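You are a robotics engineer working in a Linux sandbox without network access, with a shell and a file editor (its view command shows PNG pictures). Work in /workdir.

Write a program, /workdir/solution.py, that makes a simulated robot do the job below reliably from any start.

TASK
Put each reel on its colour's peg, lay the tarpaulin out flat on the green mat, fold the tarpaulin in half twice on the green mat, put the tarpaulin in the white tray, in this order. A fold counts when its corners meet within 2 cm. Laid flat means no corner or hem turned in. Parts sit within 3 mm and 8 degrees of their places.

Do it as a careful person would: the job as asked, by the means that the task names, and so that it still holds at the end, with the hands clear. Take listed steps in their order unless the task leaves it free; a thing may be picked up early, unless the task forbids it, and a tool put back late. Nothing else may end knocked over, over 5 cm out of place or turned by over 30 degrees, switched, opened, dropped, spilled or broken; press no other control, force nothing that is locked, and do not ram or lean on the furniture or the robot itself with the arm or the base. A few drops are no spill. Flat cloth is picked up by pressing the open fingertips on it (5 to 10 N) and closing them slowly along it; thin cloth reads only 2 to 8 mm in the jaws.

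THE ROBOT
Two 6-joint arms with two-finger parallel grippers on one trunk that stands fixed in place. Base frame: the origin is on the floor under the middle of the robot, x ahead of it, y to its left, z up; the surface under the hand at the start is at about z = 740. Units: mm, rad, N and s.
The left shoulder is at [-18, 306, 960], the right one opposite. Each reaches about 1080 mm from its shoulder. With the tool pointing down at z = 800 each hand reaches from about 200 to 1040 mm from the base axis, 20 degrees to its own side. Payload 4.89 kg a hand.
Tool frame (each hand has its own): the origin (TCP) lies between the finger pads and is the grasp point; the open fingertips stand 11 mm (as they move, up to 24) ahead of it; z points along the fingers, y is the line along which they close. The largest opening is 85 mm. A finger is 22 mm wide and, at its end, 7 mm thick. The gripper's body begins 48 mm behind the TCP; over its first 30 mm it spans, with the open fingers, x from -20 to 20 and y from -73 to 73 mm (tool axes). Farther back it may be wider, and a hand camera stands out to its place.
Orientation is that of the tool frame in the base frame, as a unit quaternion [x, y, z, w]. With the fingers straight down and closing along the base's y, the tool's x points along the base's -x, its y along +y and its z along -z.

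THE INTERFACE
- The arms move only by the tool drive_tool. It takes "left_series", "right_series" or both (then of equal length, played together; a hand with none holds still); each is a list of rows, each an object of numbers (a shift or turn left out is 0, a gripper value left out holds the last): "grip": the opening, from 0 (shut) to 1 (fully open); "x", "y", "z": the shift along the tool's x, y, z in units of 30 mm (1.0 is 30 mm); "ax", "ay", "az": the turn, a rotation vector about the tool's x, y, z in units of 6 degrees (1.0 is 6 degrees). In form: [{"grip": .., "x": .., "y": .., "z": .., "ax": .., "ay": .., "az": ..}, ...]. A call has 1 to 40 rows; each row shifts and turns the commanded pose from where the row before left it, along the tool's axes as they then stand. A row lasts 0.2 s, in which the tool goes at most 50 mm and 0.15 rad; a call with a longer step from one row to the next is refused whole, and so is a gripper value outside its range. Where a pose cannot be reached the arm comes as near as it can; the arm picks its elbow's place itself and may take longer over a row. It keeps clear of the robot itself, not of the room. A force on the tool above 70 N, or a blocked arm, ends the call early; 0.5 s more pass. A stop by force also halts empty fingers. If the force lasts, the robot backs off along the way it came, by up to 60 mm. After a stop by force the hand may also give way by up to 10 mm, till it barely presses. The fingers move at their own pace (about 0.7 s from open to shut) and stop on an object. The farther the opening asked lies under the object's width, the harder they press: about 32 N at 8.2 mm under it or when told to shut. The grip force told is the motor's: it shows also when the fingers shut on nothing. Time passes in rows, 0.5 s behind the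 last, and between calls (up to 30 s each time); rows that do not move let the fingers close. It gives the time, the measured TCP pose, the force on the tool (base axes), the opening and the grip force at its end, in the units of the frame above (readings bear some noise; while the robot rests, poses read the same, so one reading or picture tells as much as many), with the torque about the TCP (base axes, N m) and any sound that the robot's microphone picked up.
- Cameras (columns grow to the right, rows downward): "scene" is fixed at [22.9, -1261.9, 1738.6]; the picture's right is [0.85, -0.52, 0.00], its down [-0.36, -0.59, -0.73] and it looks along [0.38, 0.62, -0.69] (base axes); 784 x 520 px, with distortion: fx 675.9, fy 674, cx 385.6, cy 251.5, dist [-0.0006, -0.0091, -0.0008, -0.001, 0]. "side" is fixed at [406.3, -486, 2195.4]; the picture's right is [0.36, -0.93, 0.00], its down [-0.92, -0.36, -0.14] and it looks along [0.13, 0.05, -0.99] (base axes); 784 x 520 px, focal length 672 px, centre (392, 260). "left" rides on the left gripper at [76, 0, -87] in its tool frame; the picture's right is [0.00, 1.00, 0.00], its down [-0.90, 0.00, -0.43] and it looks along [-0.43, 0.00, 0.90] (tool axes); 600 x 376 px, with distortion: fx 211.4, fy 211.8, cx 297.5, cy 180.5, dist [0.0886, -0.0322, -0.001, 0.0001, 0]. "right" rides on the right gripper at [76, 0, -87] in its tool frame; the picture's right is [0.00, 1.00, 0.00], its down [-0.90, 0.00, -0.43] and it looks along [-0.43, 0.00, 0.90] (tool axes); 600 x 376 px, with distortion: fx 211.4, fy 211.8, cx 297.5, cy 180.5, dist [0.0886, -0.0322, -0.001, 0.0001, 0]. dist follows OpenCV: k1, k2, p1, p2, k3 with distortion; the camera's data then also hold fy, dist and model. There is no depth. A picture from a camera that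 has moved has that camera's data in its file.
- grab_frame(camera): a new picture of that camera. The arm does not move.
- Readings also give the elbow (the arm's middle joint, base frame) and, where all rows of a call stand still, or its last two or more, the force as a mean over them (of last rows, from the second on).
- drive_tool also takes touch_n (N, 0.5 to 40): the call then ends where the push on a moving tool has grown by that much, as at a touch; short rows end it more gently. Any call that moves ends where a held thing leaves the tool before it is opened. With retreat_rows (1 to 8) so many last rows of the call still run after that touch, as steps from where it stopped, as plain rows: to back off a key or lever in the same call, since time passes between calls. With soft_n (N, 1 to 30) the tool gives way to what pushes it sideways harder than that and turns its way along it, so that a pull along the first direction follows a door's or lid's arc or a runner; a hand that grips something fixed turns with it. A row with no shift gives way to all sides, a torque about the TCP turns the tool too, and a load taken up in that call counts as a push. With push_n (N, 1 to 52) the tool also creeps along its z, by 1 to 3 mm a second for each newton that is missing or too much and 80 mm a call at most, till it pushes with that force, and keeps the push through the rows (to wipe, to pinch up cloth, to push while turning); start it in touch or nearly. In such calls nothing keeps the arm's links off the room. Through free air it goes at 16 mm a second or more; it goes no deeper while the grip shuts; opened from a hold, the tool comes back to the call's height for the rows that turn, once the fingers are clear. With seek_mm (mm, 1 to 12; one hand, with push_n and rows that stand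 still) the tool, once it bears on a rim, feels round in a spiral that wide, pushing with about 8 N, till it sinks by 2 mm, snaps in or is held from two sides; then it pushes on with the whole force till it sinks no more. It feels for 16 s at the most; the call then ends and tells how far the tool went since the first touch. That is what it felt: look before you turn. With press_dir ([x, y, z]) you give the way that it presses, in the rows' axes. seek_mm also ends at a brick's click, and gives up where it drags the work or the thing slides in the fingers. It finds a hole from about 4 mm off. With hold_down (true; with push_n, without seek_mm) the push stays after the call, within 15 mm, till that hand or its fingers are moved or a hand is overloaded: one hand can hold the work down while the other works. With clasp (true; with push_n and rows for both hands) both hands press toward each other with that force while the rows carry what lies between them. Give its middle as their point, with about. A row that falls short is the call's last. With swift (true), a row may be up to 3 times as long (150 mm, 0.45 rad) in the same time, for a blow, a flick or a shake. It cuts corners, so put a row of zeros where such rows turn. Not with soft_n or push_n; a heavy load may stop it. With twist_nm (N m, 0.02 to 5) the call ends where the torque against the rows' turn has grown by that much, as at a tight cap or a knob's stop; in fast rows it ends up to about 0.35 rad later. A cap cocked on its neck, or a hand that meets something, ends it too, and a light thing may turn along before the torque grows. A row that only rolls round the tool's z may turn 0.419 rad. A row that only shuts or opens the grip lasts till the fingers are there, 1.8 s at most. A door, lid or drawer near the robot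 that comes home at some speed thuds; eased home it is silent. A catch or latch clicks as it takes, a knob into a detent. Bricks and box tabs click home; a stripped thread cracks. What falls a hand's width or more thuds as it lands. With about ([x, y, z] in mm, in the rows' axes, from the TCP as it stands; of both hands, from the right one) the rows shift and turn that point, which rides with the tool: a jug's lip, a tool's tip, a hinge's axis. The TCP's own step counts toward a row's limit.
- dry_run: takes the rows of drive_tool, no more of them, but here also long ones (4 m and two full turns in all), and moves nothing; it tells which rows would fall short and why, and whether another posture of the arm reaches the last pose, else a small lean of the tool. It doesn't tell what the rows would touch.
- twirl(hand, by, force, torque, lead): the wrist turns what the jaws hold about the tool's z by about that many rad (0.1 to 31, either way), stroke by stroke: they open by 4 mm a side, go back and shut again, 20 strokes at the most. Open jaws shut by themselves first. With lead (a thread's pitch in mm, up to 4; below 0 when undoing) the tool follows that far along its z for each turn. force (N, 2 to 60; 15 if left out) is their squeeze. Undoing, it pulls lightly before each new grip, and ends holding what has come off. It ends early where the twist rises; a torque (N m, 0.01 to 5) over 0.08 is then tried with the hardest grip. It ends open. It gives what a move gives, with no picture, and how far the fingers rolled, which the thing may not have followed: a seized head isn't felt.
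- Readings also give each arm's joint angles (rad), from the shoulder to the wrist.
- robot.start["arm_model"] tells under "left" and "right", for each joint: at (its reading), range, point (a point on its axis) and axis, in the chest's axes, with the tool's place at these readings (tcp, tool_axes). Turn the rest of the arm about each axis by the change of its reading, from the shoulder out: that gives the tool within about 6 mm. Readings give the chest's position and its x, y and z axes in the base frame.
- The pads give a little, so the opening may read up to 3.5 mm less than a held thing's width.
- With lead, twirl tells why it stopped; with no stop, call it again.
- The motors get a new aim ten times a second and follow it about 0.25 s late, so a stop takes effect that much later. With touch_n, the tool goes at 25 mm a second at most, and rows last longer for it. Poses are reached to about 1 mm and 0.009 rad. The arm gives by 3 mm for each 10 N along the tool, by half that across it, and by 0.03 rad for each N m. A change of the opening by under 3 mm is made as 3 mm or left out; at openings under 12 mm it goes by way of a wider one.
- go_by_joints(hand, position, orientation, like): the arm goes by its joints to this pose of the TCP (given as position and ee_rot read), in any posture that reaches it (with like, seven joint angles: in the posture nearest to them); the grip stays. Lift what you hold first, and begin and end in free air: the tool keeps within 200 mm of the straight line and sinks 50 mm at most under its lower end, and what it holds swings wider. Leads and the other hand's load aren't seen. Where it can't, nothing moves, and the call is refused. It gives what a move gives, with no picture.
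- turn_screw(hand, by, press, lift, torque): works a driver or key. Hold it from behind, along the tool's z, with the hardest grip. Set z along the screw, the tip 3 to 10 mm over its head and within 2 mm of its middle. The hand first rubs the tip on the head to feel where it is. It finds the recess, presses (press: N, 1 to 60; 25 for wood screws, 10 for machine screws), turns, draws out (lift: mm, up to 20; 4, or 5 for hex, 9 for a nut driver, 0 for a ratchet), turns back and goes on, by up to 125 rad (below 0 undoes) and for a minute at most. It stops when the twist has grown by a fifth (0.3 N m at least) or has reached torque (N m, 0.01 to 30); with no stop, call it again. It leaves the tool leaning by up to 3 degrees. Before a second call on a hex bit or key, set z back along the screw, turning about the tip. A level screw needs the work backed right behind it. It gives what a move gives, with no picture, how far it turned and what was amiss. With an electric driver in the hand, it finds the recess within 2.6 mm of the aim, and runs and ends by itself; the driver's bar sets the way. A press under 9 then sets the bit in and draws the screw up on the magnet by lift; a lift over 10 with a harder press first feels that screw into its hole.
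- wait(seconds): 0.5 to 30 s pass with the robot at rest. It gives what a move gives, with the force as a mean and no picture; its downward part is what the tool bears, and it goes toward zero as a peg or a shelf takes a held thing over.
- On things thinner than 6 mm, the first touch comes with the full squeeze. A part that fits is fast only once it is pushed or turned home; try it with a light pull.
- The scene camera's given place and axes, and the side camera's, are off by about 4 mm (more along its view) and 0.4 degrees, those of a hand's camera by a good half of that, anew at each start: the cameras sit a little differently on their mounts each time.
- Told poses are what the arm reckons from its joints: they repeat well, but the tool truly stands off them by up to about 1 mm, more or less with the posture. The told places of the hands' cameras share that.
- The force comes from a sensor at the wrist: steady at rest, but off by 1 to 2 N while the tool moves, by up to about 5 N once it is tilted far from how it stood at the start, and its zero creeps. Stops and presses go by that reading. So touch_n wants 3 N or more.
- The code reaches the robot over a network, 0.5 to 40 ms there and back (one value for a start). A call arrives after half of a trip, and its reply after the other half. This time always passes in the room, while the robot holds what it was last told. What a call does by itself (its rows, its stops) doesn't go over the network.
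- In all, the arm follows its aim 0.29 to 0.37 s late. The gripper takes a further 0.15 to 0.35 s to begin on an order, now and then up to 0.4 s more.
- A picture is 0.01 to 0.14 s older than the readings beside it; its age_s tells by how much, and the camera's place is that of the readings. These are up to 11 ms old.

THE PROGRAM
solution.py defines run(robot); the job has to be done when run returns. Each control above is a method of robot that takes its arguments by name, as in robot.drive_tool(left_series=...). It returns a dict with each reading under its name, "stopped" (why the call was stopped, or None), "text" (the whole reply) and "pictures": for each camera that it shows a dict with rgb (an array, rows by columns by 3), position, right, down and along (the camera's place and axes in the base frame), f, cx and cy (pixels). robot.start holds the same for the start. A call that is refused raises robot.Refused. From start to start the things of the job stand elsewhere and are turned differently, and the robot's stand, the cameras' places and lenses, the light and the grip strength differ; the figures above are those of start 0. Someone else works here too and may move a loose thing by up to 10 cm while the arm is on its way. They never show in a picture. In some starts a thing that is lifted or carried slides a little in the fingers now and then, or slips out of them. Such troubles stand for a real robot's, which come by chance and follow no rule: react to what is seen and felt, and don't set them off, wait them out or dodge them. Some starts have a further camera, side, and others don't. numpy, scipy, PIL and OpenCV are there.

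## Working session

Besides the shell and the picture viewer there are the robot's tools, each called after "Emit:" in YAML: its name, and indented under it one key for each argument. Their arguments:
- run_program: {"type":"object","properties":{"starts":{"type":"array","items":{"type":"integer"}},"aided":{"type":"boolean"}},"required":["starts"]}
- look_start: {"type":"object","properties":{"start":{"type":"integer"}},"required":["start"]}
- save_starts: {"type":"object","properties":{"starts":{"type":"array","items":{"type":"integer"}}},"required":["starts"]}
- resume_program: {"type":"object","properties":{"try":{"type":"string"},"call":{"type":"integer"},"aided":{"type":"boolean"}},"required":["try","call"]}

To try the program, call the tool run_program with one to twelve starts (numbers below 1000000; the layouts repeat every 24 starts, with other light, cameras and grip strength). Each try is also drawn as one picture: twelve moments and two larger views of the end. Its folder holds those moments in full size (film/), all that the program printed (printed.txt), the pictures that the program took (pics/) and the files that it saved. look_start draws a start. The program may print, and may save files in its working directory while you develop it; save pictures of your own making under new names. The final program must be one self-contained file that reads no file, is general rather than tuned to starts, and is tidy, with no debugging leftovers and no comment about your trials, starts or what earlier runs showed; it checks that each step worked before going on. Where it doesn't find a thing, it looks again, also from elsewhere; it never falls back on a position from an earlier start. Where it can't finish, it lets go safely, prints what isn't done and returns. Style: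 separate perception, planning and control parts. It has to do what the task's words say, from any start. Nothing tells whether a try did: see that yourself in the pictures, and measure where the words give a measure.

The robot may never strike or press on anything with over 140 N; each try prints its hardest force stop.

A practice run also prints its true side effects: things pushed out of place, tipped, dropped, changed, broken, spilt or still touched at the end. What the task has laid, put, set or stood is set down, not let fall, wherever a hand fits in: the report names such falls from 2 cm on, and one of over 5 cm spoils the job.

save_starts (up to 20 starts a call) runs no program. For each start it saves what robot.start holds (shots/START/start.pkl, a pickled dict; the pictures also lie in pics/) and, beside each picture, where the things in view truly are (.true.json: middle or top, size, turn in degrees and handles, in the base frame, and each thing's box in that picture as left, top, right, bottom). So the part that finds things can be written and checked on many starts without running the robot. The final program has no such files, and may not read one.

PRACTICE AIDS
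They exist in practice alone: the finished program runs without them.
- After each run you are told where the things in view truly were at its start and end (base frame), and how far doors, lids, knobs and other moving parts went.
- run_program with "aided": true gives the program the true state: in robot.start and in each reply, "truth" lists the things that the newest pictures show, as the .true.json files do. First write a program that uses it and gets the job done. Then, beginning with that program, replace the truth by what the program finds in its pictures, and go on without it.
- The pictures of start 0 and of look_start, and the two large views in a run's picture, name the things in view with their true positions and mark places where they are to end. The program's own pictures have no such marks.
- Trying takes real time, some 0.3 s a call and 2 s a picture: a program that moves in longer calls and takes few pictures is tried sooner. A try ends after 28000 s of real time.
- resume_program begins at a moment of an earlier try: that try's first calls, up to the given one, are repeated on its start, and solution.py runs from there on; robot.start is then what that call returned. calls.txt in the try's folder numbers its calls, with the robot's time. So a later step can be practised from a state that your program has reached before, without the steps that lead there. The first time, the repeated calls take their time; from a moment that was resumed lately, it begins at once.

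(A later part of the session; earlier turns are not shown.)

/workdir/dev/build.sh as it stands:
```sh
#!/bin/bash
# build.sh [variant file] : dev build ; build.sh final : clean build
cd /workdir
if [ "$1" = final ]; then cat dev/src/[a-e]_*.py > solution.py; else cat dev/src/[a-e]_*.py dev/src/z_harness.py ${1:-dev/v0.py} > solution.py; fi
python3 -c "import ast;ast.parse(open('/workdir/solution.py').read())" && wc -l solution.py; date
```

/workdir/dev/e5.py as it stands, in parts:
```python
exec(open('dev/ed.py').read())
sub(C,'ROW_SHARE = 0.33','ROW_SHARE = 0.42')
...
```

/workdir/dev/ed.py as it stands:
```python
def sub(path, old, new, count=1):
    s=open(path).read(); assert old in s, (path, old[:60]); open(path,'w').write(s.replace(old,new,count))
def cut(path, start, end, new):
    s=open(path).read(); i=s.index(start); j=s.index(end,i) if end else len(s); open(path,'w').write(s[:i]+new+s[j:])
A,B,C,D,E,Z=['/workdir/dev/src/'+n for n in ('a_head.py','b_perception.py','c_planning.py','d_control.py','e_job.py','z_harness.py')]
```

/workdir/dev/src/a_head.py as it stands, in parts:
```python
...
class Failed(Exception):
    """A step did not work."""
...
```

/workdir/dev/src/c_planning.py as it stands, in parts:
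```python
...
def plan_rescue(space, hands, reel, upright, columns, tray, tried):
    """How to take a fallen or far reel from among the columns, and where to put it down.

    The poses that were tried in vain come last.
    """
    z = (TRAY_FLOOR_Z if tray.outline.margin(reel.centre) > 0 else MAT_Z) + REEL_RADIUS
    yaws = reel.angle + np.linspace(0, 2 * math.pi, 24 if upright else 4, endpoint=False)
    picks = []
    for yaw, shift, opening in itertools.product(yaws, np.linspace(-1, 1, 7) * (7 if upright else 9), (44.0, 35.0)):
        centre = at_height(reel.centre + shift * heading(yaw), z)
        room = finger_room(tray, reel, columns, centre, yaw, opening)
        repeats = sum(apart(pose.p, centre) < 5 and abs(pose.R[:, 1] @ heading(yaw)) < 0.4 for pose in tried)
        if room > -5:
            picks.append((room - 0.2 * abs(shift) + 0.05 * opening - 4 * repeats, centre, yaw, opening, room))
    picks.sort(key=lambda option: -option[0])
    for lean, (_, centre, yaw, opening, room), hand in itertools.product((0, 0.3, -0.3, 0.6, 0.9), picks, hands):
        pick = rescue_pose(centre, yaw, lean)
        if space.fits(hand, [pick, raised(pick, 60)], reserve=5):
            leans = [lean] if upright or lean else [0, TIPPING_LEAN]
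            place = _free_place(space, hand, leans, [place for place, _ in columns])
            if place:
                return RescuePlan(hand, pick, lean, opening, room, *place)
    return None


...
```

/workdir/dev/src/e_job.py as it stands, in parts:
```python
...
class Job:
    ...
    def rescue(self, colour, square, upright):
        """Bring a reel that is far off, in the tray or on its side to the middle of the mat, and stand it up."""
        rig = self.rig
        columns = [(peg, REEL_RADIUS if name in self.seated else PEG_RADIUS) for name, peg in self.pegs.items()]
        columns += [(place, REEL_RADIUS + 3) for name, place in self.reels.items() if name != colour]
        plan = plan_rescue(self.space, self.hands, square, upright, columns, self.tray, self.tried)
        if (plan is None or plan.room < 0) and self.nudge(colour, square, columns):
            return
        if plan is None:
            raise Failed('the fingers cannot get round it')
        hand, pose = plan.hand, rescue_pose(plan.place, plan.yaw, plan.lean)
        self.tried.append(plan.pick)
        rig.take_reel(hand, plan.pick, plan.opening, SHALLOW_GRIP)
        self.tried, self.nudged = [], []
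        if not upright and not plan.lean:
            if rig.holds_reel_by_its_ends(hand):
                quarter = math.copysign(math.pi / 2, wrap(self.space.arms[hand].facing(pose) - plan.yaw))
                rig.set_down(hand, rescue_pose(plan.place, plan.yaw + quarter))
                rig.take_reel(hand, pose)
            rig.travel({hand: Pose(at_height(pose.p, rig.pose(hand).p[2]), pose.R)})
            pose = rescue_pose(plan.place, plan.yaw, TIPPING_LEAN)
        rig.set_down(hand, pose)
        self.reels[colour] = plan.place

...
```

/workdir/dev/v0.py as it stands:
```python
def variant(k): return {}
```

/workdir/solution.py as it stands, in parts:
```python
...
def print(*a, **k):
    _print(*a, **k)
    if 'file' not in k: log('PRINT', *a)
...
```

```bash
cd /workdir; cp dev/src_ctx13a/* dev/src/; python3 - <<'EOF'
exec(open('dev/ed.py').read())
sub(C, "np.linspace(-1, 1, 7) * (7 if upright else 9), (44.0, 35.0))", "np.linspace(-9, 9, 7), (44.0, 34.0))")
sub(C, "if room > -5:", "if room > -6:")
sub(E, '''            return
        if plan is None:
            raise Failed('the fingers cannot get round it')
''', '''            return
        if plan is None:
            # In a corner of the tray, only a slantwise grip is left; it takes the reel out as it is.
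            upright, plan = True, plan_rescue(self.space, self.hands, square, True, columns, self.tray, self.tried)
        if plan is None:
            raise Failed('the fingers cannot get round it')
''')
EOF
dev/build.sh dev/v6.py
```

```text
2081 solution.py
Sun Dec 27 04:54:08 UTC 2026
```

Emit:
run_program:
  starts: [0,4,5,8,13]
  aided: true

```text
start 0: the program ran to its end; ended at 397 s after 230 calls; force stops 0; side effects: none; picture: runs/058_start0/film.png
truly, at the start (base frame, mm): red strap reel middle [610.0, -623.0, 755.0], turned -151.0 degrees; yellow strap reel middle [541.0, -532.0, 755.0], turned -167.0 degrees; green strap reel middle [606.0, -323.0, 755.0], turned -153.0 degrees; black strap reel middle [485.0, -445.0, 755.0], turned 73.0 degrees; tarpaulin middle [882.0, -227.0, 741.0], its own corners [[1109.0, -261.0, 745.0], [856.0, -9.0, 743.0], [664.0, -189.0, 745.0], [917.0, -445.0, 741.0]], 100% lying open; green mat top [636.0, -438.0, 742.0], turned -135.0 degrees; white tray top [430.0, -706.0, 745.0], turned -135.0 degrees; white tray middle [403.0, -679.0, 758.0], turned -135.0 degrees; bearing packet middle [308.0, -810.0, 749.0], turned -141.0 degrees; spare servo middle [232.0, -733.0, 750.0], turned -127.0 degrees; spares box left side middle [231.0, -849.0, 741.0], turned to -0.0 degrees (shut 90.0, open 0.0); spares box left back ear middle [293.0, -912.0, 741.0], turned to 0.0 degrees (shut 90.0, open 0.0); spares box left front ear middle [168.0, -786.0, 741.0], turned to -0.0 degrees (shut 90.0, open 0.0)
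truly, at the end (base frame, mm): red strap reel middle [366.0, -538.0, 758.0], turned 121.0 degrees; yellow strap reel middle [332.0, -573.0, 758.0], turned -78.0 degrees; green strap reel middle [297.0, -608.0, 758.0], turned 33.0 degrees; black strap reel middle [263.0, -642.0, 758.0], turned 163.0 degrees; tarpaulin middle [882.0, -227.0, 741.0], its own corners [[1109.0, -261.0, 745.0], [856.0, -9.0, 743.0], [664.0, -189.0, 745.0], [917.0, -445.0, 741.0]], 100% lying open; green mat top [636.0, -438.0, 742.0], turned -135.0 degrees; white tray top [430.0, -706.0, 745.0], turned -135.0 degrees; white tray middle [403.0, -679.0, 758.0], turned -135.0 degrees; spare servo middle [232.0, -733.0, 750.0], turned -127.0 degrees; bearing packet middle [308.0, -810.0, 749.0], turned -141.0 degrees
truly, parts that move: spares box left side turns from 90 (shut) to 0 (open) degrees: -0 at the start, -0 to -0 on the way, -0 at the end; spares box left back ear turns from 90 (shut) to 0 (open) degrees: 0 at the start, 0 to 0 on the way, 0 at the end; spares box left front ear turns from 90 (shut) to 0 (open) degrees: -0 at the start, -0 to -0 on the way, -0 at the end; spares box inner wall turns from 90 (shut) to 0 (open) degrees: -0 at the start, -0 to -0 on the way, -0 at the end; spares box wall top turns from 90 (shut) to 0 (open) degrees: -0 at the start, -0 to -0 on the way, -0 at the end; spares box front wall turns from 90 (shut) to 0 (open) degrees: -0 at the start, -0 to -0 on the way, -0 at the end; spares box left lid wing turns from 90 (shut) to 0 (open) degrees: 0 at the start, 0 to 0 on the way, 0 at the end; spares box back wall turns from 90 (shut) to 0 (open) degrees: -0 at the start, -0 to -0 on the way, -0 at the end

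start 4: the program ran to its end; ended at 422 s after 287 calls; force stops 0; side effects: tp reel2 on the floor; picture: runs/058_start4/film.png
truly, at the start (base frame, mm): red strap reel middle [800.0, 205.0, 755.0], turned 14.0 degrees; yellow strap reel middle [726.0, 212.0, 755.0], turned -153.0 degrees; green strap reel middle [841.0, 105.0, 755.0], turned 78.0 degrees; black strap reel middle [631.0, 281.0, 755.0], turned 128.0 degrees; tarpaulin middle [714.0, 602.0, 741.0], its own corners [[901.0, 741.0, 738.0], [541.0, 741.0, 739.0], [532.0, 471.0, 744.0], [893.0, 472.0, 743.0]], 100% lying open; green mat top [710.0, 290.0, 742.0], turned -90.0 degrees; white tray top [753.0, -45.0, 745.0], turned -90.0 degrees; white tray middle [715.0, -45.0, 758.0], turned -90.0 degrees; spare servo middle [632.0, -205.0, 750.0], turned -82.0 degrees; bearing packet middle [740.0, -205.0, 749.0], turned -96.0 degrees; spares box left front ear middle [625.0, -287.0, 741.0], turned to -0.0 degrees (shut 90.0, open 0.0); spares box left side middle [714.0, -287.0, 741.0], turned to -0.0 degrees (shut 90.0, open 0.0); spares box left back ear middle [802.0, -287.0, 741.0], turned to 0.0 degrees (shut 90.0, open 0.0); spares box front wall middle [625.0, -400.0, 741.0], turned to -0.0 degrees (shut 90.0, open 0.0); spares box wall top middle [595.0, -400.0, 741.0], turned to -0.0 degrees (shut 90.0, open 0.0); spares box inner wall middle [566.0, -400.0, 741.0], turned to -0.0 degrees (shut 90.0, open 0.0)
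truly, at the end (base frame, mm): red strap reel middle [800.0, 205.0, 755.0], turned 14.0 degrees; yellow strap reel middle [726.0, 212.0, 755.0], turned -153.0 degrees; green strap reel middle [-244.0, 140.0, 15.0], turned 1.0 degrees; black strap reel middle [590.0, -118.0, 758.0], turned 170.0 degrees; tarpaulin middle [714.0, 602.0, 741.0], its own corners [[901.0, 741.0, 738.0], [541.0, 741.0, 739.0], [532.0, 471.0, 744.0], [893.0, 472.0, 743.0]], 100% lying open; green mat top [710.0, 290.0, 742.0], turned -90.0 degrees; white tray top [753.0, -45.0, 745.0], turned -90.0 degrees; spare servo middle [632.0, -205.0, 750.0], turned -82.0 degrees; spares box left front ear middle [625.0, -287.0, 741.0], turned to -0.0 degrees (shut 90.0, open 0.0); spares box inner wall middle [566.0, -400.0, 741.0], turned to -0.0 degrees (shut 90.0, open 0.0); spares box wall top middle [595.0, -400.0, 741.0], turned to -0.0 degrees (shut 90.0, open 0.0); spares box front wall middle [625.0, -400.0, 741.0], turned to -0.0 degrees (shut 90.0, open 0.0); spares box left side middle [714.0, -287.0, 741.0], turned to -0.0 degrees (shut 90.0, open 0.0); bearing packet middle [740.0, -205.0, 749.0], turned -96.0 degrees
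truly, parts that move: spares box left front ear turns from 90 (shut) to 0 (open) degrees: -0 at the start, -0 to -0 on the way, -0 at the end; spares box left side turns from 90 (shut) to 0 (open) degrees: -0 at the start, -0 to -0 on the way, -0 at the end; spares box left back ear turns from 90 (shut) to 0 (open) degrees: 0 at the start, 0 to 0 on the way, 0 at the end; spares box front wall turns from 90 (shut) to 0 (open) degrees: -0 at the start, -0 to -0 on the way, -0 at the end; spares box wall top turns from 90 (shut) to 0 (open) degrees: -0 at the start, -0 to -0 on the way, -0 at the end; spares box inner wall turns from 90 (shut) to 0 (open) degrees: -0 at the start, -0 to -0 on the way, -0 at the end; spares box left lid wing turns from 90 (shut) to 0 (open) degrees: 0 at the start, 0 to 0 on the way, 0 at the end
The green reel: stopped in row 27 (left hand): the held thing left the tool; the commanded pose is now the measured one.
The green reel: it is no longer where it was seen.
The green reel: it is no longer where it was seen.
The green reel: it is no longer where it was seen.
The green reel: it is no longer where it was seen.
The green reel: it is no longer where it was seen.
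The green reel: it is no longer where it was seen.
The green reel: it is no longer where it was seen.
The green reel: it is no longer where it was seen.
The green reel: it is no longer where it was seen.
The green reel: it is no longer where it was seen.
The green reel: it is no longer where it was seen.
The green reel: it is no longer where it was seen.
The green reel: it is no longer where it was seen.

start 5: the program ran to its end; ended at 402 s after 232 calls; force stops 0; side effects: none; picture: runs/058_start5/film.png
truly, at the start (base frame, mm): red strap reel middle [605.0, 229.0, 755.0], turned 138.0 degrees; yellow strap reel middle [571.0, 157.0, 755.0], turned -148.0 degrees; green strap reel middle [695.0, 210.0, 755.0], turned -138.0 degrees; black strap reel middle [743.0, 138.0, 755.0], turned 52.0 degrees; tarpaulin middle [664.0, 613.0, 741.0], its own corners [[843.0, 749.0, 758.0], [490.0, 748.0, 739.0], [485.0, 478.0, 744.0], [846.0, 488.0, 742.0]], 100% lying open; green mat top [660.0, 290.0, 742.0], turned -90.0 degrees; white tray top [703.0, -45.0, 745.0], turned -90.0 degrees; white tray middle [665.0, -45.0, 758.0], turned -90.0 degrees; spare servo middle [582.0, -205.0, 750.0], turned -82.0 degrees; bearing packet middle [690.0, -205.0, 749.0], turned -96.0 degrees; spares box left front ear middle [575.0, -287.0, 741.0], turned to -0.0 degrees (shut 90.0, open 0.0); spares box left side middle [664.0, -287.0, 741.0], turned to -0.0 degrees (shut 90.0, open 0.0)
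truly, at the end (base frame, mm): red strap reel middle [541.0, 28.0, 758.0], turned 124.0 degrees; yellow strap reel middle [541.0, -20.0, 758.0], turned 15.0 degrees; green strap reel middle [541.0, -70.0, 758.0], turned -103.0 degrees; black strap reel middle [541.0, -119.0, 758.0], turned -106.0 degrees; tarpaulin middle [664.0, 613.0, 741.0], its own corners [[843.0, 749.0, 758.0], [490.0, 748.0, 739.0], [485.0, 478.0, 744.0], [846.0, 488.0, 742.0]], 100% lying open; green mat top [660.0, 290.0, 742.0], turned -90.0 degrees; white tray top [703.0, -45.0, 745.0], turned -90.0 degrees; spare servo middle [582.0, -205.0, 750.0], turned -82.0 degrees
truly, parts that move: spares box left front ear turns from 90 (shut) to 0 (open) degrees: -0 at the start, -0 to -0 on the way, -0 at the end; spares box left side turns from 90 (shut) to 0 (open) degrees: -0 at the start, -0 to -0 on the way, -0 at the end; spares box inner wall turns from 90 (shut) to 0 (open) degrees: -0 at the start, -0 to -0 on the way, -0 at the end; spares box wall top turns from 90 (shut) to 0 (open) degrees: -0 at the start, -0 to -0 on the way, -0 at the end; spares box front wall turns from 90 (shut) to 0 (open) degrees: -0 at the start, -0 to -0 on the way, -0 at the end; spares box left back ear turns from 90 (shut) to 0 (open) degrees: 0 at the start, 0 to 0 on the way, 0 at the end; spares box left lid wing turns from 90 (shut) to 0 (open) degrees: 0 at the start, 0 to 0 on the way, 0 at the end; spares box right front ear turns from 90 (shut) to 0 (open) degrees: -0 at the start, -0 to -0 on the way, -0 at the end
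The black reel: stopped in row 18 (left hand): the held thing left the tool; the commanded pose is now the measured one.
The green reel: it slipped out of the fingers.
The green reel: stopped in row 9 (left hand): the held thing left the tool; the commanded pose is now the measured one.
The yellow reel: stopped in row 6 (left hand): the held thing left the tool; the commanded pose is now the measured one.

start 8: the program ran to its end; ended at 442 s after 238 calls; force stops 0; side effects: none; picture: runs/058_start8/film.png
truly, at the start (base frame, mm): red strap reel middle [565.0, 50.0, 755.0], turned -35.0 degrees; yellow strap reel middle [624.0, 30.0, 755.0], turned 26.0 degrees; green strap reel middle [508.0, 64.0, 755.0], turned -41.0 degrees; black strap reel middle [523.0, 129.0, 755.0], turned -4.0 degrees; tarpaulin middle [512.0, 474.0, 741.0], its own corners [[688.0, 596.0, 727.0], [359.0, 597.0, 713.0], [326.0, 350.0, 738.0], [687.0, 342.0, 744.0]], 98% lying open; green mat top [560.0, 140.0, 742.0], turned -90.0 degrees; white tray top [603.0, -195.0, 745.0], turned -90.0 degrees; white tray middle [565.0, -195.0, 758.0], turned -90.0 degrees; bearing packet middle [590.0, -355.0, 749.0], turned -96.0 degrees; spare servo middle [483.0, -354.0, 750.0], turned -82.0 degrees
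truly, at the end (base frame, mm): red strap reel middle [439.0, -123.0, 758.0], turned 89.0 degrees; yellow strap reel middle [440.0, -171.0, 758.0], turned 49.0 degrees; green strap reel middle [440.0, -221.0, 758.0], turned -71.0 degrees; black strap reel middle [440.0, -270.0, 758.0], turned -15.0 degrees; tarpaulin middle [512.0, 474.0, 741.0], its own corners [[688.0, 596.0, 727.0], [359.0, 597.0, 713.0], [326.0, 350.0, 738.0], [687.0, 342.0, 744.0]], 98% lying open; green mat top [560.0, 140.0, 742.0], turned -90.0 degrees; white tray top [602.0, -195.0, 745.0], turned -90.0 degrees; spare servo middle [483.0, -354.0, 750.0], turned -82.0 degrees; spares box left front ear middle [475.0, -437.0, 741.0], turned to -0.0 degrees (shut 90.0, open 0.0); bearing packet middle [590.0, -355.0, 749.0], turned -96.0 degrees; spares box left side middle [564.0, -437.0, 741.0], turned to -0.0 degrees (shut 90.0, open 0.0); spares box front wall middle [475.0, -550.0, 741.0], turned to -0.0 degrees (shut 90.0, open 0.0); spares box wall top middle [445.0, -550.0, 741.0], turned to -0.0 degrees (shut 90.0, open 0.0); spares box inner wall middle [416.0, -550.0, 741.0], turned to -0.0 degrees (shut 90.0, open 0.0); spares box left back ear middle [652.0, -437.0, 741.0], turned to 0.0 degrees (shut 90.0, open 0.0); white tray middle [564.0, -195.0, 758.0], turned -90.0 degrees
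truly, parts that move: spares box left front ear turns from 90 (shut) to 0 (open) degrees: -0 at the start, -0 to -0 on the way, -0 at the end; spares box left side turns from 90 (shut) to 0 (open) degrees: -0 at the start, -0 to -0 on the way, -0 at the end; spares box inner wall turns from 90 (shut) to 0 (open) degrees: -0 at the start, -0 to -0 on the way, -0 at the end; spares box wall top turns from 90 (shut) to 0 (open) degrees: -0 at the start, -0 to -0 on the way, -0 at the end; spares box front wall turns from 90 (shut) to 0 (open) degrees: -0 at the start, -0 to -0 on the way, -0 at the end; spares box left back ear turns from 90 (shut) to 0 (open) degrees: 0 at the start, 0 to 0 on the way, 0 at the end; spares box left lid wing turns from 90 (shut) to 0 (open) degrees: 0 at the start, 0 to 0 on the way, 0 at the end; spares box right front ear turns from 90 (shut) to 0 (open) degrees: -0 at the start, -0 to -0 on the way, -0 at the end

start 13: the program ran to its end; ended at 472 s after 268 calls; force stops 0; side effects: none; picture: runs/058_start13/film.png
truly, at the start (base frame, mm): red strap reel middle [660.0, 205.0, 755.0], turned 90.0 degrees; yellow strap reel middle [652.0, 109.0, 755.0], turned -106.0 degrees; green strap reel middle [771.0, 179.0, 755.0], turned -19.0 degrees; black strap reel middle [606.0, 184.0, 755.0], turned 129.0 degrees; tarpaulin middle [683.0, 506.0, 741.0], its own corners [[875.0, 639.0, 739.0], [516.0, 649.0, 744.0], [497.0, 382.0, 744.0], [857.0, 369.0, 741.0]], 100% lying open; green mat top [660.0, 190.0, 742.0], turned -90.0 degrees; white tray top [703.0, -145.0, 745.0], turned -90.0 degrees; white tray middle [665.0, -145.0, 758.0], turned -90.0 degrees; spare servo middle [582.0, -305.0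, 750.0], turned -82.0 degrees; bearing packet middle [690.0, -305.0, 749.0], turned -96.0 degrees; spares box left front ear middle [575.0, -387.0, 741.0], turned to -0.0 degrees (shut 90.0, open 0.0)
truly, at the end (base frame, mm): red strap reel middle [540.0, -70.0, 758.0], turned -52.0 degrees; yellow strap reel middle [539.0, -119.0, 758.0], turned -105.0 degrees; green strap reel middle [539.0, -168.0, 758.0], turned -165.0 degrees; black strap reel middle [539.0, -218.0, 758.0], turned -57.0 degrees; tarpaulin middle [683.0, 506.0, 741.0], its own corners [[875.0, 639.0, 739.0], [516.0, 649.0, 744.0], [497.0, 382.0, 744.0], [857.0, 369.0, 741.0]], 100% lying open; green mat top [660.0, 190.0, 742.0], turned -90.0 degrees; white tray top [703.0, -144.0, 745.0], turned -90.0 degrees; spare servo middle [582.0, -305.0, 750.0], turned -82.0 degrees; spares box left front ear middle [575.0, -387.0, 741.0], turned to -0.0 degrees (shut 90.0, open 0.0); spares box inner wall middle [516.0, -500.0, 741.0], turned to -0.0 degrees (shut 90.0, open 0.0); bearing packet middle [690.0, -305.0, 749.0], turned -96.0 degrees; spares box wall top middle [545.0, -500.0, 741.0], turned to -0.0 degrees (shut 90.0, open 0.0); spares box left side middle [664.0, -387.0, 741.0], turned to -0.0 degrees (shut 90.0, open 0.0); spares box front wall middle [575.0, -500.0, 741.0], turned to -0.0 degrees (shut 90.0, open 0.0); white tray middle [665.0, -144.0, 758.0], turned -90.0 degrees; spares box middle [664.0, -500.0, 741.0], turned -90.0 degrees
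truly, parts that move: spares box left front ear turns from 90 (shut) to 0 (open) degrees: -0 at the start, -0 to -0 on the way, -0 at the end; spares box left side turns from 90 (shut) to 0 (open) degrees: -0 at the start, -0 to -0 on the way, -0 at the end; spares box inner wall turns from 90 (shut) to 0 (open) degrees: -0 at the start, -0 to -0 on the way, -0 at the end; spares box wall top turns from 90 (shut) to 0 (open) degrees: -0 at the start, -0 to -0 on the way, -0 at the end; spares box front wall turns from 90 (shut) to 0 (open) degrees: -0 at the start, -0 to -0 on the way, -0 at the end; spares box left back ear turns from 90 (shut) to 0 (open) degrees: 0 at the start, 0 to 0 on the way, 0 at the end; spares box left lid wing turns from 90 (shut) to 0 (open) degrees: 0 at the start, 0 to 0 on the way, 0 at the end; spares box right side turns from 90 (shut) to 0 (open) degrees: -0 at the start, -0 to -0 on the way, -0 at the end
The green reel: stopped in row 36 (left hand): the held thing left the tool; the commanded pose is now the measured one.
The green reel: the fingers missed it.
```

```bash
cd /workdir; grep -v -i "dry" runs/058_start4/log.txt | cut -c1-190 | sed -n '/^DROP green/,$p' | head -40; grep -h -B1 "left the tool" runs/05[5-8]_start*/log.txt | grep "#" | grep -v PRINT | cut -c1-130 | head -70
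```

```text
  #26 t52.3 r71 3 rows {} ('l', [742.7, 139.2, 817.6], [-0.7, -0.4, -0.1], 28.4) 
  #27 t55.0 r74 15 rows {} ('l', [603.9, 16.1, 818.7], [1.3, -0.3, -0.1], 20.5) STOP stopped in row 11 (left hand): the held thing
  #89 t161.4 r251 1 rows {} ('l', [603.7, 231.0, 771.3], [-0.6, -0.3, 0.1], 28.4) 
  #90 t162.7 r253 3 rows {} ('l', [604.5, 230.3, 818.2], [0.3, -0.4, -0.5], 19.4) STOP stopped in row 3 (left hand): the held thin
  #34 t61.2 r97 3 rows {} ('l', [566.8, 184.5, 818.1], [0.0, -0.3, -0.4], 28.7) 
  #35 t65.1 r102 18 rows {} ('l', [588.6, -121.0, 818.0], [-0.1, 0.1, -0.4], 21.1) STOP stopped in row 17 (left hand): the held th
  #42 t78.8 r119 4 rows {'touch_n': 8} ('r', [577.7, -74.6, 788.0], [-0.1, -0.8, 0.8], 35.3) STOP stopped in row 4 (right hand): t
  #43 t81.5 r123 1 rows {} ('r', [577.9, -72.3, 791.2], [2.1, 2.4, 0.9], 22.1) STOP stopped in row 1 (right hand): the held thing 
  #54 t100.6 r148 3 rows {} ('r', [578.7, -68.2, 829.5], [1.0, 0.0, -3.9], 25.1) 
  #55 t101.3 r149 16 rows {} ('r', [578.8, -54.9, 829.4], [-0.2, 0.4, -0.6], 21.1) STOP stopped in row 1 (right hand): the held th
  #55 t103.3 r156 1 rows {} ('l', [829.5, 93.5, 771.1], [0.2, 0.3, -0.2], 28.4) 
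  #56 t104.7 r159 3 rows {} ('l', [829.3, 93.6, 817.9], [-0.2, 0.5, -1.0], 17.6) STOP stopped in row 3 (left hand): the held thing
  #122 t233.2 r378 3 rows {} ('l', [760.7, 264.3, 818.2], [0.2, -0.1, -0.3], 28.8) 
  #123 t236.4 r384 20 rows {} ('l', [681.7, 31.0, 819.2], [-0.4, -0.1, 0.4], 19.8) STOP stopped in row 14 (left hand): the held th
  #243 t440.1 r744 3 rows {} ('r', [627.7, -69.8, 830.9], [0.1, 0.4, -0.5], 28.8) 
  #244 t443.2 r750 18 rows {} ('r', [685.4, 73.5, 830.7], [0.5, -0.2, -0.5], 18.9) STOP stopped in row 13 (right hand): the held t
  #256 grab left
  #257 t485.5 r815 4 rows {} ('l', [588.7, -66.8, 816.3], [0.0, 0.2, -0.2], 19.5) STOP stopped in row 4 (left hand): the held thin
  #266 t500.5 r838 3 rows {} ('l', [589.2, -9.7, 819.5], [-0.2, -0.2, -0.6], 28.2) 
  #267 t504.1 r846 12 rows {} ('l', [705.5, 187.8, 820.0], [0.0, 0.3, -0.4], 19.2) STOP stopped in row 12 (left hand): the held th
  #29 t53.6 r95 3 rows {} ('l', [600.8, 270.7, 867.9], [0.5, -0.3, -0.9], 28.0) 
  #30 t55.9 r99 32 rows {} ('l', [579.5, 131.0, 867.3], [0.1, 0.1, 0.1], 19.6) STOP stopped in row 10 (left hand): the held thing 
  #162 t290.7 r525 3 rows {} ('l', [659.6, 206.2, 817.9], [-0.2, -1.1, -0.7], 28.7) 
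  #163 t291.9 r528 3 rows {} ('l', [659.8, 205.9, 868.3], [-0.3, -1.3, -0.8], 19.9) STOP stopped in row 3 (left hand): the held th
  #211 t379.7 r644 3 rows {} ('l', [741.7, 224.8, 867.8], [0.1, 0.7, -0.5], 28.9) 
  #212 t381.2 r647 16 rows {} ('l', [690.9, 154.1, 868.7], [0.3, 0.7, 0.0], 21.6) STOP stopped in row 5 (left hand): the held thin
  #70 t127.5 r227 3 rows {} ('l', [714.6, 326.4, 818.3], [-0.4, 0.8, -1.0], 28.7) 
  #71 t129.3 r230 20 rows {} ('l', [673.2, 206.4, 818.1], [0.0, 0.7, -1.0], 20.8) STOP stopped in row 7 (left hand): the held thin
  #109 t194.5 r343 1 rows {} ('l', [765.8, -6.7, 776.3], [0.1, 0.1, 0.0], 26.1) 
  #110 t195.8 r346 3 rows {} ('l', [764.9, -6.6, 823.2], [-0.1, 0.5, -0.2], 19.5) STOP stopped in row 3 (left hand): the held thin
  #157 t250.5 r436 3 rows {} ('l', [554.0, 26.9, 823.0], [0.4, -0.5, -0.8], 28.8) 
  #158 t252.2 r439 18 rows {} ('l', [584.9, 115.0, 822.9], [0.0, -1.7, 0.0], 20.8) STOP stopped in row 6 (left hand): the held thi
  #299 t490.5 r872 1 rows {} ('l', [524.1, -131.5, 777.1], [-1.4, -2.2, 1.0], 31.5) 
  #300 t492.2 r880 3 rows {} ('l', [526.0, -130.0, 819.8], [-0.3, -0.9, -0.3], 31.9) STOP stopped in row 3 (left hand): the held t
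  #154 t284.3 r484 3 rows {} ('l', [624.5, 29.7, 867.7], [-0.2, 0.8, -0.1], 28.5) 
  #155 t286.4 r488 15 rows {} ('l', [516.9, -44.5, 870.4], [0.2, 0.4, 0.6], 20.1) STOP stopped in row 9 (left hand): the held thin
  #80 t150.9 r220 3 rows {} ('l', [770.6, 180.7, 868.3], [-0.1, -0.8, -0.7], 28.3) 
  #81 t158.6 r229 36 rows {} ('l', [523.1, -60.4, 869.6], [0.4, -0.4, 0.0], 19.6) STOP stopped in row 36 (left hand): the held thi
  #77 t131.4 r189 3 rows {} ('l', [840.7, 104.2, 868.1], [-0.4, 0.9, -1.4], 28.4) 
  #78 t137.2 r197 27 rows {} ('l', [621.1, 29.0, 875.8], [2.0, 0.8, -0.2], 20.8) STOP stopped in row 27 (left hand): the held thin
  #27 t53.8 r78 3 rows {} ('l', [742.7, 137.0, 867.8], [-0.5, -0.8, -0.3], 28.3) 
  #28 t58.0 r84 36 rows {} ('l', [634.1, 89.0, 869.3], [0.8, -0.5, 0.2], 20.8) STOP stopped in row 18 (left hand): the held thing 
  #79 t143.5 r208 1 rows {} ('l', [661.4, 327.1, 818.7], [0.2, -0.7, -0.4], 17.2) ('r', [469.1, -447.0, 1039.7], [-0.3, 0.0, 0.5],
  #88 t159.4 r227 3 rows {} ('l', [652.8, 359.4, 818.7], [0.4, -0.4, 0.0], 26.0) 
  #89 t161.8 r232 9 rows {} ('l', [661.5, 326.8, 818.5], [0.0, -0.5, -0.1], 20.4) STOP stopped in row 9 (left hand): the held thin
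  #153 t273.4 r377 3 rows {} ('l', [549.0, 334.3, 817.8], [-0.3, -0.4, -0.7], 28.3) 
  #154 t275.1 r379 15 rows {} ('l', [545.7, 229.8, 817.8], [-0.1, 0.0, 0.4], 20.8) STOP stopped in row 6 (left hand): the held thi
```

```bash
cd /workdir; cp -r dev/src dev/src_ctx13b; dev/build.sh final; awk 'length>120{print FILENAME": "FNR": "length}' solution.py; python3 -m pyflakes solution.py 2>&1 | head; python3 - <<'EOF'
import ast,re
s=open('/workdir/solution.py').read(); t=ast.parse(s)
names=set()
for n in ast.walk(t):
    if isinstance(n,(ast.FunctionDef,ast.ClassDef)): names.add(n.name)
for n in t.body:
    if isinstance(n,ast.Assign):
        for x in ast.walk(n.targets[0]):
            if isinstance(x,ast.Name): names.add(x.id)
print([n for n in names if len(re.findall(r'\b'+n+r'\b',s))<2 and not n.startswith('__')])
print(re.findall(r'.*(?:truth|open\(|pickle|log\().*',s))
EOF
grep -n "#" solution.py | grep -v "====" | cut -c1-140
```

```text
1940 solution.py
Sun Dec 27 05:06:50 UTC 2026
python3.13: No module named pyflakes
['run']
[]
17:# The things of the job.
37:# The robot.
48:# Geometry
163:# Perception
548:# Planning
572:# How far inside the far corner, ahead and aside, the second fold ends: the lowest corner lies hidden beneath it.
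578:# The way of a drawn corner: along the bay's u and v from its middle, and above the table.
1162:# Control
1480:# The job
1509:    # ---- looking
1587:    # ---- the reels
1674:            # In a corner of the tray, only a slantwise grip is left; it takes the reel out as it is.
1730:    # ---- the tarpaulin
```

```bash
cd /workdir; sed -n '1,/^def find_fallen_reel/p' dev/src/b_perception.py; sed -n '/^def reel_is_seated/,$p' dev/src/b_perception.py
```

```text
# ======================================================================
# Perception
# ======================================================================

Blob = namedtuple('Blob', 'centre area outline')
Tray = namedtuple('Tray', 'outline bay')
Sheet = namedtuple('Sheet', 'rect corners outline')


def greenness(rgb):
    return (rgb[..., 1] - np.maximum(rgb[..., 0], rgb[..., 2])) / rgb.max(-1)


class View:
    """One picture with the geometry of its camera."""

    def __init__(self, camera, picture):
        self.rgb = np.asarray(picture['rgb'], np.float32) / 255
        self.position = np.array(picture['position'], float)
        self.axes = np.array([picture['right'], picture['down'], picture['along']], float)
        self.matrix = np.array([[picture['f'], 0, picture['cx']],
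                                [0, picture.get('fy', picture['f']), picture['cy']],
                                [0, 0, 1]], float)
        self.distortion = np.array(picture.get('dist', np.zeros(5)), float)
        self.finger_slope = 0.12 if camera in HANDS else math.inf
        coarse = cv2.resize(self.rgb, None, fx=0.25, fy=0.25, interpolation=cv2.INTER_AREA) + 1e-3
        mat = coarse[greenness(coarse) > 0.12]
        self.mat_brightness = float(np.percentile(mat[:, 1], 65)) if len(mat) > 400 else 0.31
        self.mat_greenness = float(np.median(greenness(mat))) if len(mat) > 400 else 0.28

    def remounted(self, mount):
        """This view with its camera shifted (mm) and turned (mrad) along its own axes."""
        view = copy.copy(self)
        view.position = self.position + mount[:3] @ self.axes
        view.axes = turn(mount[3:] / 1000) @ self.axes
        return view

    def past_fingertips(self):
        """This view, for things that are known to show between or beside the fingers."""
        view = copy.copy(self)
        view.finger_slope = 0.5
        return view

    def project(self, points):
        """Pixels of the points, and whether each is in the picture and clear of the fingers."""
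        local = (points - self.position) @ self.axes.T
        depth = np.maximum(local[..., 2], 1e-3)
        x, y = np.clip(local[..., 0] / depth, -2, 2), np.clip(local[..., 1] / depth, -2, 2)
        k1, k2, p1, p2, k3 = self.distortion
        r2 = x * x + y * y
        radial = 1 + r2 * (k1 + r2 * (k2 + r2 * k3))
        bent = np.stack([x * radial + 2 * p1 * x * y + p2 * (r2 + 2 * x * x),
                         y * radial + 2 * p2 * x * y + p1 * (r2 + 2 * y * y)], -1)
        pixels = bent * self.matrix.diagonal()[:2] + self.matrix[:2, 2]
        inside = np.all((pixels > 1) & (pixels < np.array(self.rgb.shape[1::-1]) - 2), -1)
        return pixels, inside & (r2 < 2.4) & (y < self.finger_slope)

    def sample(self, points):
        """Colours at a grid of points, and whether each point is seen."""
        pixels, seen = self.project(points)
        colours = cv2.remap(self.rgb, np.float32(pixels), None, cv2.INTER_CUBIC)
        return np.clip(colours, 1e-3, 1), seen

    def on_plane(self, pixels, z):
        flat = cv2.undistortPointsIter(np.float64(pixels).reshape(-1, 1, 2), self.matrix, self.distortion,
                                       None, None, (cv2.TERM_CRITERIA_COUNT, 20, 0)).reshape(-1, 2)
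        rays = np.column_stack([flat, np.ones(len(flat))]) @ self.axes
        return self.position + rays * ((z - self.position[2]) / rays[:, 2])[:, None]


class TopView:
    """A view laid out on a level plane, in cells of step mm."""

    def __init__(self, view, area, z, step=1.0):
        a, b = (np.arange(-half, half, step) for half in area.size / 2)
        self.area, self.z, self.step, self.eye = area, z, step, view.position
        self.mat_greenness = view.mat_greenness
        self.points = area.at(a[:, None, None], b[None, :, None], z)
        colours, self.seen = view.sample(self.points)
        self.rgb = cv2.GaussianBlur(colours, (0, 0), 0.8) / view.mat_brightness

    def mask(self, colour):
        red, green, blue = np.moveaxis(self.rgb, -1, 0)
        bright = self.rgb.max(-1)
        saturation = 1 - self.rgb.min(-1) / bright
        if colour == 'green':
            found = (greenness(self.rgb) > 0.12) & (green - red > 0.27 * bright) & (bright > 0.3)
        elif colour == 'vivid green':
            found = (greenness(self.rgb) > self.mat_greenness + 0.1) & (bright > 0.45)
        elif colour == 'blue':
            found = (blue - green > 0.11 * bright) & (blue - red > np.where(bright < 2.2, 0.2, 0.42) * bright)
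        elif colour == 'red':
            found = red - np.maximum(green, blue) > 0.5 * bright
        elif colour == 'yellow':
            found = (np.minimum(red, green) - blue > 0.42 * bright) & (red > 0.85 * green)
        elif colour == 'deep black':
            found = (bright < 0.48) & ((saturation < 0.33) | (bright < 0.2))
        else:
            found = (bright < 0.68) & (saturation < 0.33)
        return found & self.seen

    def columns(self, columns):
        """The cells in which upright cylinders, each (place, radius, top), show."""
        covered = np.zeros(self.seen.shape, np.uint8)
        for place, radius, top in columns:
            for z in np.arange(TRAY_FLOOR_Z, top + 1, 2.0):
                scale = (self.eye[2] - self.z) / (self.eye[2] - z)
                cell = (self.area.local(self.eye + scale * (place - self.eye)) + self.area.size / 2) / self.step
                cv2.circle(covered, (round(cell[1]), round(cell[0])), round(radius * scale / self.step), 1, -1)
        return covered > 0

    def blobs(self, mask, least_area, gap=3.0, speck=3.0):
        """The patches of mask, largest first, with gaps closed and specks removed."""
        mask = np.uint8(mask)
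        for operation, size in ((cv2.MORPH_CLOSE, gap), (cv2.MORPH_OPEN, speck)):
            mask = cv2.morphologyEx(mask, operation, self._disc(size))
        found = []
        for contour in cv2.findContours(mask, cv2.RETR_EXTERNAL, cv2.CHAIN_APPROX_NONE)[0]:
            if cv2.contourArea(contour) * self.step ** 2 < least_area:
                continue
            inside = cv2.drawContours(np.zeros_like(mask), [contour], 0, 1, -1) > 0
            found.append(Blob(centre=self.points[inside].mean(0), area=inside.sum() * self.step ** 2,
                              outline=self.points[contour[:, 0, 1], contour[:, 0, 0]]))
        return sorted(found, key=lambda blob: -blob.area)

    def _disc(self, diameter):
        cells = 2 * int(diameter / self.step / 2) + 1
        return cv2.getStructuringElement(cv2.MORPH_ELLIPSE, (cells, cells))


def find_mat(views):
    """The mat, with v pointing to the end at which the tarpaulin lies, and the tarpaulin's middle."""
    tops = [TopView(view, Rect((600, 0), 0.0, (1400, 2200)), MAT_Z, 3.0) for view in views]
    green = tops[0].blobs(np.any([top.mask('green') for top in tops], 0), 50000, gap=15, speck=30)
    blue = tops[0].blobs(np.any([top.mask('blue') for top in tops], 0), 15000, speck=15)
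    if not green or not blue:
        return None
    seen = Rect.around(green[0].outline)
    tarp = min(blue, key=lambda blob: apart(blob.centre, seen.centre) / blob.area).centre
    seen = seen.facing(-left_of(tarp - seen.centre))
    a, b = seen.local(green[0].outline).T
    near, far = (np.median(a[side * a > seen.size[0] / 2 - 25]) for side in (-1, 1))
    end = np.median(b[b < 25 - seen.size[1] / 2])
    return Rect(seen.at((near + far) / 2, end + MAT_SIZE[1] / 2), seen.angle, MAT_SIZE), tarp


def shades(colour):
    """The masks in which a thing of this colour may stand out from the mat or from a shadow."""
    return {'green': ('vivid green', 'green'), 'black': ('black', 'deep black')}.get(colour, (colour,))


def round_patches(view, area, colour, z, ignored=()):
    """Patches of this colour, apart from the ignored columns, that have about the size of a reel or a peg's disc."""
    top = TopView(view, area, z, 1.5)
    masks = [top.mask(shade) & ~top.columns(ignored) for shade in shades(colour)]
    patches = [patch for speck in (8, 19) for mask in masks
               for patch in top.blobs(mask, 220 if ignored else 350, gap=7, speck=speck)]
    return [patch for patch in patches if patch.area < 2400 and Rect.around(patch.outline).size.max() < 75]


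def find_pegs(view, area):
    """Rough places of the pegs: round patches, one of each colour, that make an even row."""
    patches = [[patch.centre for patch in round_patches(view, area, colour, TRAY_FLOOR_Z + 4)] for colour in COLOURS]

    def unevenness(places):
        places = np.array(places)
        along = places @ np.linalg.svd(places - places.mean(0))[2][0]
        steps = np.diff(places[np.argsort(along)], axis=0)
        return np.linalg.norm(steps - steps.mean(0), axis=1).max() + abs(length(steps.mean(0)) - TRAY_SIZE[1] / 4.25)

    row = min(itertools.product(*patches), key=unevenness, default=None)
    return dict(zip(COLOURS, row)) if row and unevenness(row) < 15 else None


def peg_columns(peg, margin):
    return [(peg, DISC_RADIUS + margin, TRAY_FLOOR_Z), (peg, PEG_RADIUS + margin, PEG_TOP_Z)]


def find_reel(view, area, colour, pegs, vain_places):
    """Rough place of the reel of this colour, if it is seen off its peg and off the places looked at in vain."""
    patches = round_patches(view, area, colour, MAT_Z + REEL_HEIGHT / 2, peg_columns(pegs[colour], 5))
    patches = [patch for patch in patches if all(apart(patch.centre, place) > 25 for place in vain_places)]
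    best = max(patches, key=lambda patch: patch.area ** 1.5 / Rect.around(patch.outline).size.max() ** 2, default=None)
    return None if best is None else best.centre


def find_fallen_reel(view, guess, colour, pegs, seated):
def reel_is_seated(view, peg, colour):
    """Whether, seen from aslant, the reel shows beyond its disc just as far as a seated one does."""
    away = unit(at_height(peg - view.position, 0.0))
    slope = apart(peg, view.position) / (view.position[2] - TRAY_FLOOR_Z - REEL_HEIGHT)
    far_side = Rect(peg + away * (REEL_RADIUS - 4), bearing(away), (4, 12))
    on_reel, beyond = (TopView(view.past_fingertips(), far_side, TRAY_FLOOR_Z + height).mask(colour).mean()
                       for height in (REEL_HEIGHT, REEL_HEIGHT + 14 / slope))
    return on_reel > 0.5 > beyond


def tray_beside(pegs, side):
    """The tray that extends from the row of pegs to this side."""
    places = np.array([at_height(place, 0.0) for place in pegs.values()])
    middle = places.mean(0)
    way = left_of(np.linalg.svd(places - middle)[2][0])
    way *= math.copysign(1, way @ side)
    return Tray(Rect(middle + PEGS_TO_TRAY * way, bearing(way), TRAY_SIZE),
                Rect(middle + PEGS_TO_BAY * way, bearing(way), BAY_SIZE))


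def find_tray(view, pegs):
    """The tray, on that side of the row of pegs which is white; or None."""
    def whiteness(tray):
        top = TopView(view, Rect(tray.outline.at(-25, 0), tray.outline.angle, (80, 140)), TRAY_FLOOR_Z, 4.0)
        return np.median(top.rgb[top.seen].min(-1)) if top.seen.any() else 0.0

    across = left_of(pegs[COLOURS[0]] - pegs[COLOURS[1]])
    tray = max((tray_beside(pegs, side) for side in (across, -across)), key=whiteness)
    return tray if whiteness(tray) >= 1.55 else None


def find_table_edge(view, mat, side):
    """The frame on the table's front edge, level with the mat's middle and with u pointing inward; or None."""
    top = TopView(view, Rect(mat.at(-mat.size[0] / 2 - 55, side), mat.angle, (80, 460)), TABLE_Z)
    clear = (top.seen & ~top.mask('blue') & ~top.mask('green')).all(0)
    steps = np.linalg.norm(gaussian_filter1d(top.rgb, 1.0, axis=0, order=1), axis=-1)
    points = top.points[steps.argmax(0), np.arange(len(clear))][clear]
    if len(points) < 60:
        return None
    depth, along = mat.local(points).T
    fit = least_squares(lambda line: np.append(line[0] + line[1] * (along - side) - depth, 300 * line[1]),
                        [np.median(depth), 0], loss='cauchy')
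    if np.mean(abs(fit.fun) < 1.5) < 0.6:
        return None
    return Rect(mat.at(fit.x[0] - fit.x[1] * side, 0), mat.angle - fit.x[1], (0, 0))


def corner_of(outline, outward):
    """Where the two edges meet that form the outline's corner in the direction outward."""
    reach = outline @ outward
    tip = outline[reach > reach.max() - 1].mean(0)
    offsets = outline - tip
    near = abs(np.linalg.norm(offsets, axis=1) - 20) < 14
    edges = [outline[near & (side * offsets @ left_of(outward) > 0), :2] for side in (-1, 1)]
    if min(map(len, edges)) < 8:
        return tip
    normals = [np.linalg.svd(edge - edge.mean(0))[2][1] for edge in edges]
    meeting = np.linalg.lstsq(normals, [normal @ edge.mean(0) for normal, edge in zip(normals, edges)], rcond=None)[0]
    return at_height(meeting, tip[2]) if apart(meeting, tip) < 7 else tip


def find_sheet(view, expected, z):
    """The tarpaulin near the expected rectangle, with its axes named as those of that rectangle."""
    top = TopView(view, expected.grown(170), z)
    patches = top.blobs(top.mask('blue'), 6000, gap=5, speck=0)
    if not patches:
        return None
    outline = patches[0].outline
    rect = Rect.around(outline).facing(expected.u)
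    corners = np.array([corner_of(outline, heading(rect.angle + (2 * k - 3) * math.pi / 4)) for k in range(4)])
    return sheet_with(corners, outline)


def sheet_with(corners, outline):
    along_u = (corners[1] + corners[2] - corners[0] - corners[3]) / 2
    along_v = (corners[2] + corners[3] - corners[0] - corners[1]) / 2
    rect = Rect(corners.mean(0), bearing(along_u - left_of(along_v)), (length(along_u), length(along_v)))
    return Sheet(rect, corners, outline)


def straightened(sheet, lengths):
    """The sheet as it would lie if its near hem did not droop, with the right and the left side of these lengths."""
    corners = sheet.corners.copy()
    for near, far, side in zip((0, 3), (1, 2), lengths):
        corners[near] = corners[far] + unit(corners[near] - corners[far]) * side
    return sheet_with(corners, sheet.outline)


def sheet_facing(sheet, direction):
    """The same sheet, with its axes and corners renamed so that u is nearest to direction."""
    rect = sheet.rect.facing(direction)
    quarters = round((rect.angle - sheet.rect.angle) / (math.pi / 2))
    return sheet._replace(rect=rect, corners=np.roll(sheet.corners, -quarters, axis=0))


def find_corner(view, guess, outward):
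    """The corner of the tarpaulin that lies near guess beside the shut fingers, or None."""
    top = TopView(view.past_fingertips(), Rect(guess, 0.0, (130, 130)), guess[2], 0.7)
    patches = top.blobs(top.mask('blue'), 500, gap=3, speck=0)
    corner = corner_of(patches[0].outline, outward) if patches else None
    return corner if patches and apart(corner, guess) < 45 else None
```

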